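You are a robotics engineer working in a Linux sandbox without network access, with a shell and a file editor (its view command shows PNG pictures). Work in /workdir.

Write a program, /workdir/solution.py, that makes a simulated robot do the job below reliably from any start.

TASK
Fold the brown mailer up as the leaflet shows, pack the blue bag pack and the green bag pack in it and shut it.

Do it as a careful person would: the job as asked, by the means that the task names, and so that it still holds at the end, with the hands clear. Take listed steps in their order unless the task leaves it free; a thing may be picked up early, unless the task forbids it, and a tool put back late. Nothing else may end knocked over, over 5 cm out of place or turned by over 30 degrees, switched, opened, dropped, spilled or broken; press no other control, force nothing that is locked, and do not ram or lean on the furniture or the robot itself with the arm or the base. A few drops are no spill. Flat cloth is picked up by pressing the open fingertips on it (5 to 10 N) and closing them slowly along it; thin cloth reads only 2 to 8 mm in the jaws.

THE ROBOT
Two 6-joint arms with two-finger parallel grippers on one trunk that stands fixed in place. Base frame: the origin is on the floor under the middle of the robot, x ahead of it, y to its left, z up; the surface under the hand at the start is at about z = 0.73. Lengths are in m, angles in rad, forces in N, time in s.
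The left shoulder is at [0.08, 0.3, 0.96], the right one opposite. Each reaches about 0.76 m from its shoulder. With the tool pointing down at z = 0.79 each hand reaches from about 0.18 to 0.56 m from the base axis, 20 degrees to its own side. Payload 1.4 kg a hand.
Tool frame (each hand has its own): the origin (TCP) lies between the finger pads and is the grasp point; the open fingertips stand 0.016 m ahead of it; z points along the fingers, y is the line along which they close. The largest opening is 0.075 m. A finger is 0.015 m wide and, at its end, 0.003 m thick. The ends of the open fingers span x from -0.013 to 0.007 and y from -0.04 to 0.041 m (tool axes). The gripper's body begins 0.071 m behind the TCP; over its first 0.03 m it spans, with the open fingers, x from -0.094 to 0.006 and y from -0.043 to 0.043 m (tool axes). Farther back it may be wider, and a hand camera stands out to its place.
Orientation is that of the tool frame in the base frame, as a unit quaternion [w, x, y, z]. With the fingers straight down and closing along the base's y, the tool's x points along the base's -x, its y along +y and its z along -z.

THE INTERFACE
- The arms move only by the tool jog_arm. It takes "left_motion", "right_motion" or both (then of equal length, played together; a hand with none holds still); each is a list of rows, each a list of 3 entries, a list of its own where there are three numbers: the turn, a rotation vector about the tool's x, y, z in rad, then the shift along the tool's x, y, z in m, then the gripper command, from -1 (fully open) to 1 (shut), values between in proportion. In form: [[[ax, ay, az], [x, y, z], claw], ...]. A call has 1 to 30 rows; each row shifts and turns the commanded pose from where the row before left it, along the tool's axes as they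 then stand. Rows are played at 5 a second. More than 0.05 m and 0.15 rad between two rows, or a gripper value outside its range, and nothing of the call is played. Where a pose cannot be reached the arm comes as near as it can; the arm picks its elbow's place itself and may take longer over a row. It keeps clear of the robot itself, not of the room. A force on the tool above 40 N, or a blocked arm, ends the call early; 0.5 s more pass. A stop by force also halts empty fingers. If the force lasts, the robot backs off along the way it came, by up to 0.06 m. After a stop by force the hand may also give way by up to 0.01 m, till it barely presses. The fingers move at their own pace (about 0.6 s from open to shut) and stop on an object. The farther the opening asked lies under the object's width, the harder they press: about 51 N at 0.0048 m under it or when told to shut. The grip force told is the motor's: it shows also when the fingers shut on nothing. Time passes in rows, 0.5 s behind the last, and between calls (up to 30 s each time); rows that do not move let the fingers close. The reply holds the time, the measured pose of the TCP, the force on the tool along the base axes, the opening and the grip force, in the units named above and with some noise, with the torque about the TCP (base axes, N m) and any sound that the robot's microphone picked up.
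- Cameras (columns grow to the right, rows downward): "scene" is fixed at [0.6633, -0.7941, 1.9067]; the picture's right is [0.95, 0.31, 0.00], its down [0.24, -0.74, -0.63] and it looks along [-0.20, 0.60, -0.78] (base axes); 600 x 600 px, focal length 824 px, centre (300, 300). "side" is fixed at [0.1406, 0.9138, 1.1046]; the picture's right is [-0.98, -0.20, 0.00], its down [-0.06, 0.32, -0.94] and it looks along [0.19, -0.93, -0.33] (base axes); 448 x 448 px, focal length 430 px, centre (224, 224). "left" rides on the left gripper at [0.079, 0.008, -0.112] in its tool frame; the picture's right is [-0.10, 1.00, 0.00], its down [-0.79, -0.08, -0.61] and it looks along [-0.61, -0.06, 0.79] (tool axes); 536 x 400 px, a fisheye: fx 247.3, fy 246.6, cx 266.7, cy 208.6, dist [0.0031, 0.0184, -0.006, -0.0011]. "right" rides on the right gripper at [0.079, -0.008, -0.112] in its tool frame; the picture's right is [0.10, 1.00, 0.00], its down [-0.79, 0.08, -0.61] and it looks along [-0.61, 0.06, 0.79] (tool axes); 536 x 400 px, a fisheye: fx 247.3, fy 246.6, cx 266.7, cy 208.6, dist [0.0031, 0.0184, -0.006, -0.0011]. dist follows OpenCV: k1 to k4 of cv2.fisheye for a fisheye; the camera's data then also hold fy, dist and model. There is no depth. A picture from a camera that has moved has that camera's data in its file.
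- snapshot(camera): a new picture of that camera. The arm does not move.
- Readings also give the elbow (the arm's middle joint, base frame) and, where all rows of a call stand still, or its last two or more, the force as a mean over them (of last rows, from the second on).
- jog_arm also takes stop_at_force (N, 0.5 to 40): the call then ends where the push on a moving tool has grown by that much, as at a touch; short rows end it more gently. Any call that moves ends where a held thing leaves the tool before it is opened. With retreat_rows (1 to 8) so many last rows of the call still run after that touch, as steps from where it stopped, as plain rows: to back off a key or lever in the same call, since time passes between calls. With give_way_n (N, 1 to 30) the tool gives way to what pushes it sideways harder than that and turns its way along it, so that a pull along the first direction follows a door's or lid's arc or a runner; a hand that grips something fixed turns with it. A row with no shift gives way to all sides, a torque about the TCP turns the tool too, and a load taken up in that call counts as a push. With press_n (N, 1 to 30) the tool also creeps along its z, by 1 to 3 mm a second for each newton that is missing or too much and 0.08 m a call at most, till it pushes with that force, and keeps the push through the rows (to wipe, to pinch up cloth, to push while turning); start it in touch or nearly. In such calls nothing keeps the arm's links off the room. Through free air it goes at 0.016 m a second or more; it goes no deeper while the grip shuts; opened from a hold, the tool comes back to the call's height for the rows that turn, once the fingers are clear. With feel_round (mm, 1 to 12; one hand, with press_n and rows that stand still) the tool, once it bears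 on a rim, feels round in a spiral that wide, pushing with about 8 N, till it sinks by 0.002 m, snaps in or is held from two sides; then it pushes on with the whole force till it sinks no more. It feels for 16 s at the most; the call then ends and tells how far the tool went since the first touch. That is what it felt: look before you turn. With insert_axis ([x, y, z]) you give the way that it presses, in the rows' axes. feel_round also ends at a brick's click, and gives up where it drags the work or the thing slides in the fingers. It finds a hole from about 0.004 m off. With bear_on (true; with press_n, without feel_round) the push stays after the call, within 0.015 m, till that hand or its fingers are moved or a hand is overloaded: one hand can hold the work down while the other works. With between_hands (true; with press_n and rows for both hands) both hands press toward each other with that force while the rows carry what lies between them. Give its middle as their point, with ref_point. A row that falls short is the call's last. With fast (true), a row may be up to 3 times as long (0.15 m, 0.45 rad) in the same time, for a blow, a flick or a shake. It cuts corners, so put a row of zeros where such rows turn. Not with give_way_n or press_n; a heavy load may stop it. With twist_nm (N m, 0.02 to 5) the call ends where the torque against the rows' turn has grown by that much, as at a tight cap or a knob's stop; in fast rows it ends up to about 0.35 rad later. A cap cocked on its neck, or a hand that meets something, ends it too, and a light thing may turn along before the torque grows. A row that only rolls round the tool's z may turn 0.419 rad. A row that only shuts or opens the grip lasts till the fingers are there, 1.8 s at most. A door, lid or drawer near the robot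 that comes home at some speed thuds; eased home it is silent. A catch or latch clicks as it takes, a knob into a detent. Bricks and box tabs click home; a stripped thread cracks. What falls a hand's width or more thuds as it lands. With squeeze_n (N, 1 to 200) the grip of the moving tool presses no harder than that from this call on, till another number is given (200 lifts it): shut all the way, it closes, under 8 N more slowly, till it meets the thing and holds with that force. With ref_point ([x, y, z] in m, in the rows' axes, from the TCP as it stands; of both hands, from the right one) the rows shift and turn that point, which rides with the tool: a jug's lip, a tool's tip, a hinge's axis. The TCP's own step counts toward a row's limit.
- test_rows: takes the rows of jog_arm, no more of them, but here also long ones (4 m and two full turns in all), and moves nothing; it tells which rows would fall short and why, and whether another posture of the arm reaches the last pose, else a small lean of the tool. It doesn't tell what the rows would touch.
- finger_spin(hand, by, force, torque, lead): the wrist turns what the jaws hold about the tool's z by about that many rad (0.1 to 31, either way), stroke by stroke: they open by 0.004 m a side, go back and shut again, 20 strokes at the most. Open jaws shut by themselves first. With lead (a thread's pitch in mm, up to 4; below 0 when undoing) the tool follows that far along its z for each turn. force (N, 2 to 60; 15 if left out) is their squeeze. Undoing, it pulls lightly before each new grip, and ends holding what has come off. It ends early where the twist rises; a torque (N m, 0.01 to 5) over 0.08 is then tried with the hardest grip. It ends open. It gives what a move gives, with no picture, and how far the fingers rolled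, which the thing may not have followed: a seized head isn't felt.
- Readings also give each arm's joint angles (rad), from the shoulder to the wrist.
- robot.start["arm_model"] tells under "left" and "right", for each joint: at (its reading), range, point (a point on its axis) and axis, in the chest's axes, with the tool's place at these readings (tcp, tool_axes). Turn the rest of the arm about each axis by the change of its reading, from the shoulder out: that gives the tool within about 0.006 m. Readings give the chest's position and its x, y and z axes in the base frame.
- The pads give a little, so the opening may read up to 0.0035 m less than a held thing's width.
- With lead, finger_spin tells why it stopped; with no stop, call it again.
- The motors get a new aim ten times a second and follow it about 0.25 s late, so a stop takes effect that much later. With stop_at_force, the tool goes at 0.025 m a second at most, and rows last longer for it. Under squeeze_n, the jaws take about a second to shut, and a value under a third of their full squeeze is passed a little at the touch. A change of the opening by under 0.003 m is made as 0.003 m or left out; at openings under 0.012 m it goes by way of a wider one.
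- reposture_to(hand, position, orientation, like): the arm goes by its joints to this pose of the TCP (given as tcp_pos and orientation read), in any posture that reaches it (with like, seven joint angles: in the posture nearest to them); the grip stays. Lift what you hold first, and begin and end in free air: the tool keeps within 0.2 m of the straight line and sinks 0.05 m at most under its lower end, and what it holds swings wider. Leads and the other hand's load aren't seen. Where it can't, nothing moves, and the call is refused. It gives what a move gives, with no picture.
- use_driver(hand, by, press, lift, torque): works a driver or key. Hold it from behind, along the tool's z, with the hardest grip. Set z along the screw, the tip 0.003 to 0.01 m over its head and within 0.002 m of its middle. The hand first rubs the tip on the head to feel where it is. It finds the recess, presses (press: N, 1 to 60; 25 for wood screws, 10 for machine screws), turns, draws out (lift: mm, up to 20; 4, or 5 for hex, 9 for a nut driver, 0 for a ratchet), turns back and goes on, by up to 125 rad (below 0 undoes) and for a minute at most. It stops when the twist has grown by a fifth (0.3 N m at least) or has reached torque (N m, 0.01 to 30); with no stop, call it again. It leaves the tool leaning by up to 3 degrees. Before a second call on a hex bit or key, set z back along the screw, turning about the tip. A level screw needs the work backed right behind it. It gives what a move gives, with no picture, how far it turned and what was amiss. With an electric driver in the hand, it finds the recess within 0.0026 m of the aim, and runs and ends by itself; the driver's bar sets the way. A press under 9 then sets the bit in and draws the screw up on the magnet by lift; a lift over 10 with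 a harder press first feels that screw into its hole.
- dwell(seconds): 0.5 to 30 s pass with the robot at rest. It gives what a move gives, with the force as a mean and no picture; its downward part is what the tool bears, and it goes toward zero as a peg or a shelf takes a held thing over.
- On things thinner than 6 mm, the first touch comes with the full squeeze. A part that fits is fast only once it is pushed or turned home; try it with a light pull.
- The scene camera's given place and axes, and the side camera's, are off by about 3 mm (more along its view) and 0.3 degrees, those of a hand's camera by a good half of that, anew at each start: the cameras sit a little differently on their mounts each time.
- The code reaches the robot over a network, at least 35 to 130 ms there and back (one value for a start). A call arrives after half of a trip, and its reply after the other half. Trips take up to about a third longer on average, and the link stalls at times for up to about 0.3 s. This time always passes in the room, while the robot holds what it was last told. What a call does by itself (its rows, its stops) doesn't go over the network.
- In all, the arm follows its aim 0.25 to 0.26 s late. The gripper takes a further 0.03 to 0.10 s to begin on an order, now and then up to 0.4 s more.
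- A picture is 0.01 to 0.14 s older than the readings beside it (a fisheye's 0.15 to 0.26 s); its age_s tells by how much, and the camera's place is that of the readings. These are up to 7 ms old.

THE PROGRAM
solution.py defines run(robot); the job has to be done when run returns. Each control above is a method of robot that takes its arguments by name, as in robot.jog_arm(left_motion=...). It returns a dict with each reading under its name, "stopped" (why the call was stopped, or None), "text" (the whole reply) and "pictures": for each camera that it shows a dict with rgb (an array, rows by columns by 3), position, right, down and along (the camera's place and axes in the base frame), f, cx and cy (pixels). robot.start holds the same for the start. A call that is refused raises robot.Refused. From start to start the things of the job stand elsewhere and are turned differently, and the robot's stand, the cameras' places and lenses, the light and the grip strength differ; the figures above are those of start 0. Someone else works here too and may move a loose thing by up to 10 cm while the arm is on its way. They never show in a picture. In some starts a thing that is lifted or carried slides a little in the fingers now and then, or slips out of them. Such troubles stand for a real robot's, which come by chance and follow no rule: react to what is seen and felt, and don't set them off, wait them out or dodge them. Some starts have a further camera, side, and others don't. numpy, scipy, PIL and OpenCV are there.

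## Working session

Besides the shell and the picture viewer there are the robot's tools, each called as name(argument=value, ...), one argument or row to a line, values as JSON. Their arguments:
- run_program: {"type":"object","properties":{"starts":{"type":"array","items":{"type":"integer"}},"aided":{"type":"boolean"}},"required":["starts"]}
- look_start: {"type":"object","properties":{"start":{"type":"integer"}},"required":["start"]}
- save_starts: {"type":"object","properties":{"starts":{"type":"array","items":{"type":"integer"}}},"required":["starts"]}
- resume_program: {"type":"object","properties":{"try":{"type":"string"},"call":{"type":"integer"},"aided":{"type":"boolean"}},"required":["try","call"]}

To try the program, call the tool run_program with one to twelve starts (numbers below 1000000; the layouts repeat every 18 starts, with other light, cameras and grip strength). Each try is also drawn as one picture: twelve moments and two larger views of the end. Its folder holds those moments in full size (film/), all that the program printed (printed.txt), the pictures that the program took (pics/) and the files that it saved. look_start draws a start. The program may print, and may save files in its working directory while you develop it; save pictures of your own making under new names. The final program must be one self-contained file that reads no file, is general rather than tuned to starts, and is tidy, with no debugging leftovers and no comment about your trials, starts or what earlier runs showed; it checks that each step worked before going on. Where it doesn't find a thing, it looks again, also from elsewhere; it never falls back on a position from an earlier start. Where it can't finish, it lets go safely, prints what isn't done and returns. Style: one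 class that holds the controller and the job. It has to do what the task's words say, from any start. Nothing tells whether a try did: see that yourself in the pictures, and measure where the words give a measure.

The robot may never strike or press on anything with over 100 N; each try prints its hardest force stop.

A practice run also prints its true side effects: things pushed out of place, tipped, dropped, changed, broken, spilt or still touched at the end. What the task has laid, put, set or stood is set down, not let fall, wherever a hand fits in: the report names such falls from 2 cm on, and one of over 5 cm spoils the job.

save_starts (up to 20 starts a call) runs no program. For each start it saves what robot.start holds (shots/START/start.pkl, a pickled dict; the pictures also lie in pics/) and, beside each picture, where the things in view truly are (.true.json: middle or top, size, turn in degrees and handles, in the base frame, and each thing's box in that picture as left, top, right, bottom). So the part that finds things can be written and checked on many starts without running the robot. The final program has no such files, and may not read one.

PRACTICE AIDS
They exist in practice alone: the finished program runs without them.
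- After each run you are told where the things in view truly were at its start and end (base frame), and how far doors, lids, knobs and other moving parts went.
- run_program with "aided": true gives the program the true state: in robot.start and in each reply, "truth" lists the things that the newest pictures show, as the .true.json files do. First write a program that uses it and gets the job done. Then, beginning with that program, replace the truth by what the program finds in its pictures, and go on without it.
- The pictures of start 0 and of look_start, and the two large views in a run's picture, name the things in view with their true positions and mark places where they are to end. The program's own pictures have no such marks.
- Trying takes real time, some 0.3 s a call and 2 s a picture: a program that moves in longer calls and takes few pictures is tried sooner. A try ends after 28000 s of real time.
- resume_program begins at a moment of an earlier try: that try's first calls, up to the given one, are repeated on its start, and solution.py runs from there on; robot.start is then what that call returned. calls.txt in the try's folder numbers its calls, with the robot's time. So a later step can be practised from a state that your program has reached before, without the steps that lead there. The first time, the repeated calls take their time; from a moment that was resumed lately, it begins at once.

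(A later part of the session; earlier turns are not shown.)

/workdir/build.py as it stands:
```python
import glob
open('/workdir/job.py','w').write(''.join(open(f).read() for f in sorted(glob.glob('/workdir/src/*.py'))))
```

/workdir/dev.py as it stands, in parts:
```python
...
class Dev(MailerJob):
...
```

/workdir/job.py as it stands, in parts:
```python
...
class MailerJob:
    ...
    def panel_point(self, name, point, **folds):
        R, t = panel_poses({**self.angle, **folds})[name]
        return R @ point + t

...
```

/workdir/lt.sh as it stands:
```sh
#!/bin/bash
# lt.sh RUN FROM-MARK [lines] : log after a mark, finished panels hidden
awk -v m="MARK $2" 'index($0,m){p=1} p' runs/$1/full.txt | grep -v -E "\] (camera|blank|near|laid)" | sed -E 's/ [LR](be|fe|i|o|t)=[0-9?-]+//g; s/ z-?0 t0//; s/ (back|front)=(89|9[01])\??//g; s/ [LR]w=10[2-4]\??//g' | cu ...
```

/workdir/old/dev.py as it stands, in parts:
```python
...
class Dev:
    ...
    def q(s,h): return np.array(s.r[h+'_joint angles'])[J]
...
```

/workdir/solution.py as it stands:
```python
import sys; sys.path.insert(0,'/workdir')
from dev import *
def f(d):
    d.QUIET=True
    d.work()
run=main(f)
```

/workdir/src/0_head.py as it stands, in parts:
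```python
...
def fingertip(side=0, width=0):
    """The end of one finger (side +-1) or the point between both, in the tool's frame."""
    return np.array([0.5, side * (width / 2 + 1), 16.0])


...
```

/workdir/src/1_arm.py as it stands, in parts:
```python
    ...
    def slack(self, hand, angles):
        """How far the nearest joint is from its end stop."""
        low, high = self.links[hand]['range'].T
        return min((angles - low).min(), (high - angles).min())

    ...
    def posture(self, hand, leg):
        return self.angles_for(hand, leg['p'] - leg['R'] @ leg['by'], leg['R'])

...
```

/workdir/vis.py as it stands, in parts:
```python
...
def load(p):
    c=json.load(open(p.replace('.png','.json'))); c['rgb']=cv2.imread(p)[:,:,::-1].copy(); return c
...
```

```bash
cd /workdir; for s in 18 19 20 21 22; do echo == $s; ./lt.sh 061_start$s crease_tuck 14 150 | grep -v MARK| sed -E 's/ l\[[^]]*\] F\[[^]]*\] w0.0//'; done; python3 - <<'E'
import pickle,numpy as np
D=pickle.load(open('/workdir/runs/061_start25/log.pkl','rb'));print(D['links'][1]['range'],D['links'][-1]['range'])
E
sed -n 1,60p dry.py
```

```text
== 18
[391] lowered r[-29.1   0.5 130.3] F[0.1 0.7 3.6] w50.2 | [456 -46  99] lid=46 tuck=66
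[396] pushed r[ -7.4   0.2 114.2] F[-9.9  5.8  5.9] w50.5 | [458 -45  99] lid=45 tuck=116
[400] down r[-17.7  -2.   70.7] F[-4.6 -0.4  4.2] w50.5 | [459 -45  99] lid=71 tuck=116
STOP 401 stopped in row 1 (right hand): the held thing left the tool; the commanded pose is now the measured one []
[408] look [456.2 -41.6  99.4] 0.98 408 err [-2.8 -0.6  0.4] t0 lid=40(38) tuck=66(68)
[412] lowered r[-26.6   4.9 128.9] F[ 0.3 -0.   1.9] w49.9 | [460 -41  99] lid=45 tuck=71
[417] pushed r[  5.3  -1.7 127.1] F[-7.6  4.3  5.5] w50.2 | [471 -48 104] z16 t17 lid=51 tuck=116
[421] down r[-15.   -1.   71.7] F[-5.4 -1.   3.3] w50.5 | [466 -42 100] z2 t3 lid=76 tuck=116
STOP 422 stopped in row 8 (right hand): the held thing left the tool; the commanded pose is now the measured one []
[429] look [461.9 -39.1  99.2] 0.98 374 err [-3.1 -1.1  0.2] t0 lid=68(67) tuck=104(103)
[432] pressed r[-27.6   9.4  59.3] F[-0.1  1.8 14.3] w0.0 | [462 -42  99] lid=92 tuck=88
[437] look [458.5 -42.5  99. ] 0.92 381 err [-3.5 -0.5  0. ] t0 lid=92(92) tuck=89(88)
== 19
[377] lowered r[-37.7   4.7 133. ] F[ 0.1 -1.1  3.1] w50.2 | [454 -38  95] lid=46 tuck=64
[382] pushed r[ -8.6  -2.2 119.7] F[-8.6  5.3  4.5] w50.5 | [459 -22  97] lid=48 tuck=116
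[386] down r[-19.5  -0.6  73.7] F[-4.5 -0.8  4.5] w50.5 | [458 -22  98] lid=70 tuck=116
[391] look [459.4 -30.1  98.9] 0.94 405 err [-0.6 -9.1  0.9] t0 lid=41(38) tuck=86(67)
[395] lowered r[-22.8   6.2 117.2] F[-1.   0.2  1.9] w50.2 | [460 -16  98] lid=49 tuck=79
[400] pushed r[ -1.    4.9 122.8] F[-9.8  5.6  5.2] w50.5 | [465 -21  98] z6 t6 lid=44 tuck=116
[404] down r[-17.9   3.2  71.5] F[-4.8 -0.3  4.4] w50.5 | [464 -20  97] lid=73 tuck=116
STOP 405 stopped in row 8 (right hand): the held thing left the tool; the commanded pose is now the measured one []
[412] look [465.  -25.6  98.3] 0.80 382 err [-1.  -8.6  0.3] t0 lid=66(66) tuck=102(104)
[415] pressed r[-28.5   8.   59.9] F[ 1.4  1.1 14.6] w0.0 | [466 -18  98] lid=92 tuck=88
[420] look [465.  -26.7  98.1] 0.93 381 err [-1.  -8.7  0.1] t0 lid=92(91) tuck=89(88)
== 20
[381] lowered r[-31.6   1.8 132.1] F[ 0.5 -0.4  3. ] w49.9 | [445 -34 100] lid=45 tuck=67
[386] pushed r[-10.8  -2.1 116.7] F[-9.1  5.1  5.5] w50.4 | [449 -30 101] lid=44 tuck=116
[390] down r[-22.5  -7.3  73.2] F[-3.7 -1.4  3. ] w50.4 | [452 -29 102] lid=71 tuck=116
[395] look [458.1 -29.8 102.4] 0.96 333 err [ 7.1 -2.8  0.4] t0 lid=68(66) tuck=102(104)
[398] pressed r[-30.6   7.6  59. ] F[-0.2  2.8 14.8] w0.0 | [447 -33 102] lid=92 tuck=88
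[403] look [453.7 -34.3 102.9] 0.91 327 err [ 6.7 -1.3  0.9] t0 lid=92(92) tuck=89(88)
== 21
[414] lowered r[-31.8   1.8 131. ] F[ 0.4 -2.5  3. ] w50.0 | [440 -34  98] lid=46 tuck=66
[419] pushed r[ -4.3  -5.9 122. ] F[-10.    5.8   5.3] w50.4 | [447 -28 100] lid=42 tuck=116
[423] down r[-18.6  -9.6  78.1] F[-3.7 -0.9  3.8] w50.4 | [449 -27 101] lid=70 tuck=116
[428] look [462.2 -30.2 102.1] 0.84 402 err [13.2 -3.2  0.1] t0 lid=38(36) tuck=63(67)
[432] lowered r[-27.4   4.4 130.1] F[ 0.5 -0.2  3. ] w50.0 | [449 -26 102] lid=45 tuck=70
[437] pushed r[ -2.5   4.6 122.4] F[-9.7  3.1  6. ] w50.4 | [449 -22 101] lid=42 tuck=116
[441] down r[-18.1   0.9  70.9] F[-5.2 -0.   4. ] w50.4 | [453 -21 103] lid=73 tuck=116
[446] look [465.8 -21.7 102.8] 0.90 353 err [12.8 -3.7 -0.2] t0 lid=72(72) tuck=102(102)
[449] pressed r[-27.5  10.3  59.8] F[ 0.3  2.2 14. ] w0.0 | [449 -24 103] lid=91 tuck=88
[454] look [462.9 -27.7 103.7] 0.86 384 err [13.9 -3.7  0.7] t0 lid=93(91) tuck=89(88)
== 22
[371] lowered r[-30.5   1.6 132.1] F[ 0.1 -0.   4.6] w49.9 | [437 -43 101] lid=46 tuck=69
[376] pushed r[ -8.2   1.3 115. ] F[-8.7  4.9  5.2] w50.3 | [439 -31 101] lid=50 tuck=116
[380] down r[-18.1  -6.6  75. ] F[-4.1 -1.6  3.2] w50.3 | [443 -31 103] lid=75 tuck=116
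[385] look [453.  -35.2 101.3] 0.98 371 err [12.  -6.2 -0.7] t0 lid=74(74) tuck=100(101)
[387] pressed r[-28.2   9.6  58.8] F[-0.4  2.2 16.3] w0.0 | [438 -32 102] lid=92 tuck=88
[392] look [448.9 -34.8 101.5] 0.88 391 err [10.9 -2.8 -0.5] t0 lid=91(92) tuck=89(88)
[[-2.58309  3.01942]
 [-1.53589  2.05949]
 [ 0.03491  3.05433]
 [-1.53589  1.53589]
 [ 0.03491  3.10669]
 [-2.05949  2.05949]] [[-2.58309  3.01942]
 [-1.53589  2.05949]
 [ 0.03491  3.05433]
 [-1.53589  1.53589]
 [ 0.03491  3.10669]
 [-2.05949  2.05949]]
"""dry run of solution.py: reach and clearances. dry.py [-v] [view indices]"""
import sys,build,types,pickle,cv2
import dev
from dev import *
from model import hand as handcloud,_cyl,draw,cKDTree
import model
OLD={'front':'fw','back':'bw','lid':'l','tuck':'tf'}
def oldang(a): return {(OLD.get(k) or (k if isinstance(k,str) else 'lr'[k[1]<0]+{'front ear':'fe','back ear':'be','outer':'ow','top':'wt','inner':'iw','wing':'lW'}[k[0]])):v for k,v in a.items()}
def armcloud(s,h,q):
    p,R,P,A=s.chain(s.links[h],q);P=P*1000;c=p*1000+R@[-44,0,-167];o=P[4]-c;o/=np.linalg.norm(o)
    return np.vstack([_cyl(c+o*25,c+o*95,33,10),_cyl(P[3]-A[3]*38,P[3]+A[3]*38,33,10),_cyl(P[3],c+o*45,25,10),_cyl(P[2]+(P[3]-P[2])*.2,P[3],32,12),_cyl(P[1],P[2],35,14)])/1000
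def cloud(s,h,nominal=False):
    q=(s.target if nominal else s.aim)[h];p0,R0=s.chain(s.links[h],q)[:2];p,R=(p0,R0) if nominal else s.true_pose(h,q)
    return np.vstack([handcloud(NAME[h],s.width[h])@R.T+p,(armcloud(s,h,q)-p0)@R0@R.T+p])
NF=2*len(model.FING);LOG=[];W={}
lead0=Dev.lead
def lead(s,h,*a):
    o=lead0(s,h,*a);W['i']=W.get('i',0)+1
    def low(k,v): W[k]=min(W.get(k,(9e9,)),v)
    lo,hi=s.links[h]['range'].T;m=np.minimum(s.aim[h]-lo,hi-s.aim[h]);low('lim',(round(m.min(),2),NAME[h][0],int(m.argmin())+1,W['i']))
    for nom in(False,True):
        a,b=cloud(s,h,nom),cloud(s,-h,nom);low('hands',(round(min(cKDTree(a).query(b[::2],distance_upper_bound=0.08)[0].min(),.08)*1000),W['i']))
        P=a[:-550];low('slab',(round(1000*np.linalg.norm(np.c_[P[:,0]-.166,np.abs(P[:,2]-.82)-.035,np.abs(P[:,1])-.43].clip(0),axis=1).min()),W['i']))
        if not nom: low('body',(round(a[NF:,2].min()*1000-730),W['i']));low('tips',(round(a[:NF,2].min()*1000-730),W['i']));low('far',(-round(a[a[:,2]<.95,0].max(initial=0)*1000),))
    if getattr(s,'watch',None):
        m,s.mirror=s.mirror,1;R,t=s.frame();s.mirror=m;c=(cloud(s,h)-t)@R*1000;c=c[np.abs(c).max(1)<300]
        if len(c):
            g=model.gap(np.c_[-c[:,1],c[:,0],c[:,2]-1.5],oldang(s.angle));n=min(s.watch,key=g.get);low('card',(round(g[n]),n,NAME[h][0],W['i']))
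    return o
def send(s,rows,options):
    s.n+=1
    for h in rows:
        q=np.zeros(7);q[JOINTS]=s.aim[h];s.reading[NAME[h]+'_joint angles']=q;s.reading[NAME[h]+'_grip_width']=max(s.width[h],2.5)/1000
    if W and ('-v' in sys.argv or W['hands'][0]<25 or W['lim'][0]<.2 or W['slab'][0]<25 or W['body'][0]<10 or W['tips'][0]<2 or W.get('card',(99,))[0]<10): print(f'  call {s.n} ({W.pop("i")}):',*[f'{k} {" ".join(map(str,v))};' for k,v in W.items()])
    W.clear()
def view(s,ang={},title='',tilt=0,**k):
    m,s.mirror=s.mirror,1;R,t=s.frame();s.mirror=m;ang=oldang({**s.angle,**ang});C=[(cloud(s,h)-t)@R*1000 for h in(1,-1)]
    if tilt: C=[(c-[-54,0,0])@rot([0,-tilt*DEG,0])+[-54,0,0] for c in C]
    for h,c in zip('lr',C):
        g=model.gap(np.c_[-c[:,1],c[:,0],c[:,2]-1.5],ang);g={n:round(float(v),1) for n,v in g.items() if v<10}
        if g: print('  view',len(LOG),title,h,g)
    LOG.append(draw(ang,C,title=title,**k))
Dev.say=lambda *a:None;Dev.lead=lead;Dev.send=send;Dev.view=view;Dev.DRY=True
Dev.trace=lambda s,t,*a:'-v' in sys.argv and print(s.n,t);Dev.mark=Dev.save=Dev.snap=lambda s,*a:None;Dev.cheat=lambda s,*a:None
Dev.wait=lambda s,t:setattr(s,'n',s.n+1)
carry0=Dev.carry
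def carry(s,*a,**k):
    w,s.watch=getattr(s,'watch',None),None;carry0(s,*a,**k);s.watch=w
Dev.carry=carry
class Rb:
    start=dict(pickle.load(open('shots/14/start.pkl','rb')));start.pop('truth',None);Refused=Exception
def probe(action,place,watch,angle={},state=('042_start16','rolled')):
    """worst values over an action"""
    d=Dev(Rb,state);d.place=np.array(place,float);d.depth=place[0]+25;d.watch=None
    d.angle.update({('outer',1):90,('top',1):80,('inner',1):100,('outer',-1):90,('top',-1):80,('inner',-1):100,'back':88,'lid':0,**angle})
    d.view=lambda a={},**k:None;d.out_of_reach=lambda r:None
    def snd(rows,options):
        for h in rows:
            q=np.zeros(7);q[JOINTS]=d.aim[h];d.reading[NAME[h]+'_joint angles']=q;d.reading[NAME[h]+'_grip_width']=max(d.width[h],2.5)/1000
    d.send=snd;d.park(1,-1);W.clear();d.watch=watch;action(d)
```

```bash
cd /workdir; cat > t10.py <<'E'
import build,pickle,glob
from dev import *
class Rb: start=dict(pickle.load(open('/workdir/shots/14/start.pkl','rb')));Refused=Exception
Rb.start.pop('truth',None)
runs=sorted(glob.glob('runs/061*/state_ready.pkl'))
for heel,pitch,x0 in((88,50,430),(88,44,430),(88,38,430),(88,50,410),(88,44,410),(88,44,450)):
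    o=[]
    for r in runs:
        d=Dev(Rb,(r.split('/')[1],'ready'));d.place=np.array([x0+5,0,0.]);d.angle.update(back=89,lid=0);w=9
        for hand in(1,-1):
            d.mirror=hand
            for y,ahead,width in((190,-25,65),(122,-25,65),(122,0,65),(110,28,65),(82,40,65),(55,28,45),(45,5,0),(125,40,65),(170,40,65)):
                leg=d.leg(d.panel_point('lid',(165,y,ahead)),(heel,0,pitch),width,fingertip(1,width));q=d.posture(hand,leg);w=min(w,d.slack(hand,q),q[2]-.1)
        o.append(w)
    print(heel,pitch,x0,np.round(o,2).tolist())
E
python3 t10.py
```

```text
88 50 430 [0.15, 0.16, 0.15, 0.16, 0.15, -0.01, 0.2, 0.05, 0.17]
88 44 430 [0.19, 0.16, 0.19, 0.16, 0.15, 0.07, 0.2, 0.11, 0.21]
88 38 430 [0.21, 0.16, 0.21, 0.15, 0.14, 0.11, 0.19, 0.13, 0.23]
88 50 410 [0.24, 0.15, 0.21, 0.14, 0.14, 0.15, 0.19, 0.16, 0.21]
88 44 410 [0.23, 0.15, 0.21, 0.14, 0.13, 0.15, 0.19, 0.16, 0.22]
88 44 450 [-0.19, 0.1, -0.12, 0.17, 0.16, -0.32, 0.16, -0.29, -0.12]
```

```bash
cd /workdir && ls && wc -l src/*.py
```

```text
__pycache__
blank.py
build.py
ctl.py
dev.py
dry.py
dry2.py
e1.py
ed.py
ex.py
feas.py
fik.py
fr.py
fr2.py
job.py
kin.py
lf.sh
lg.py
lg2.py
lt.sh
model.py
mont.py
off.py
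old
pics
runs
s1.py
s2.py
s3.py
s4.py
sets.pkl
sets2.pkl
shots
show.py
solution.py
src
start0
t1.py
t10.py
t2.py
t3.py
t4.py
t5.py
t6.py
t7.py
t8.py
t9.py
v
vis.py
  215 src/0_head.py
  279 src/1_arm.py
  218 src/2_sight.py
  226 src/3_survey.py
  151 src/5_walls.py
  151 src/6_sides.py
  141 src/7_lid.py
   92 src/9_tail.py
 1473 total
```

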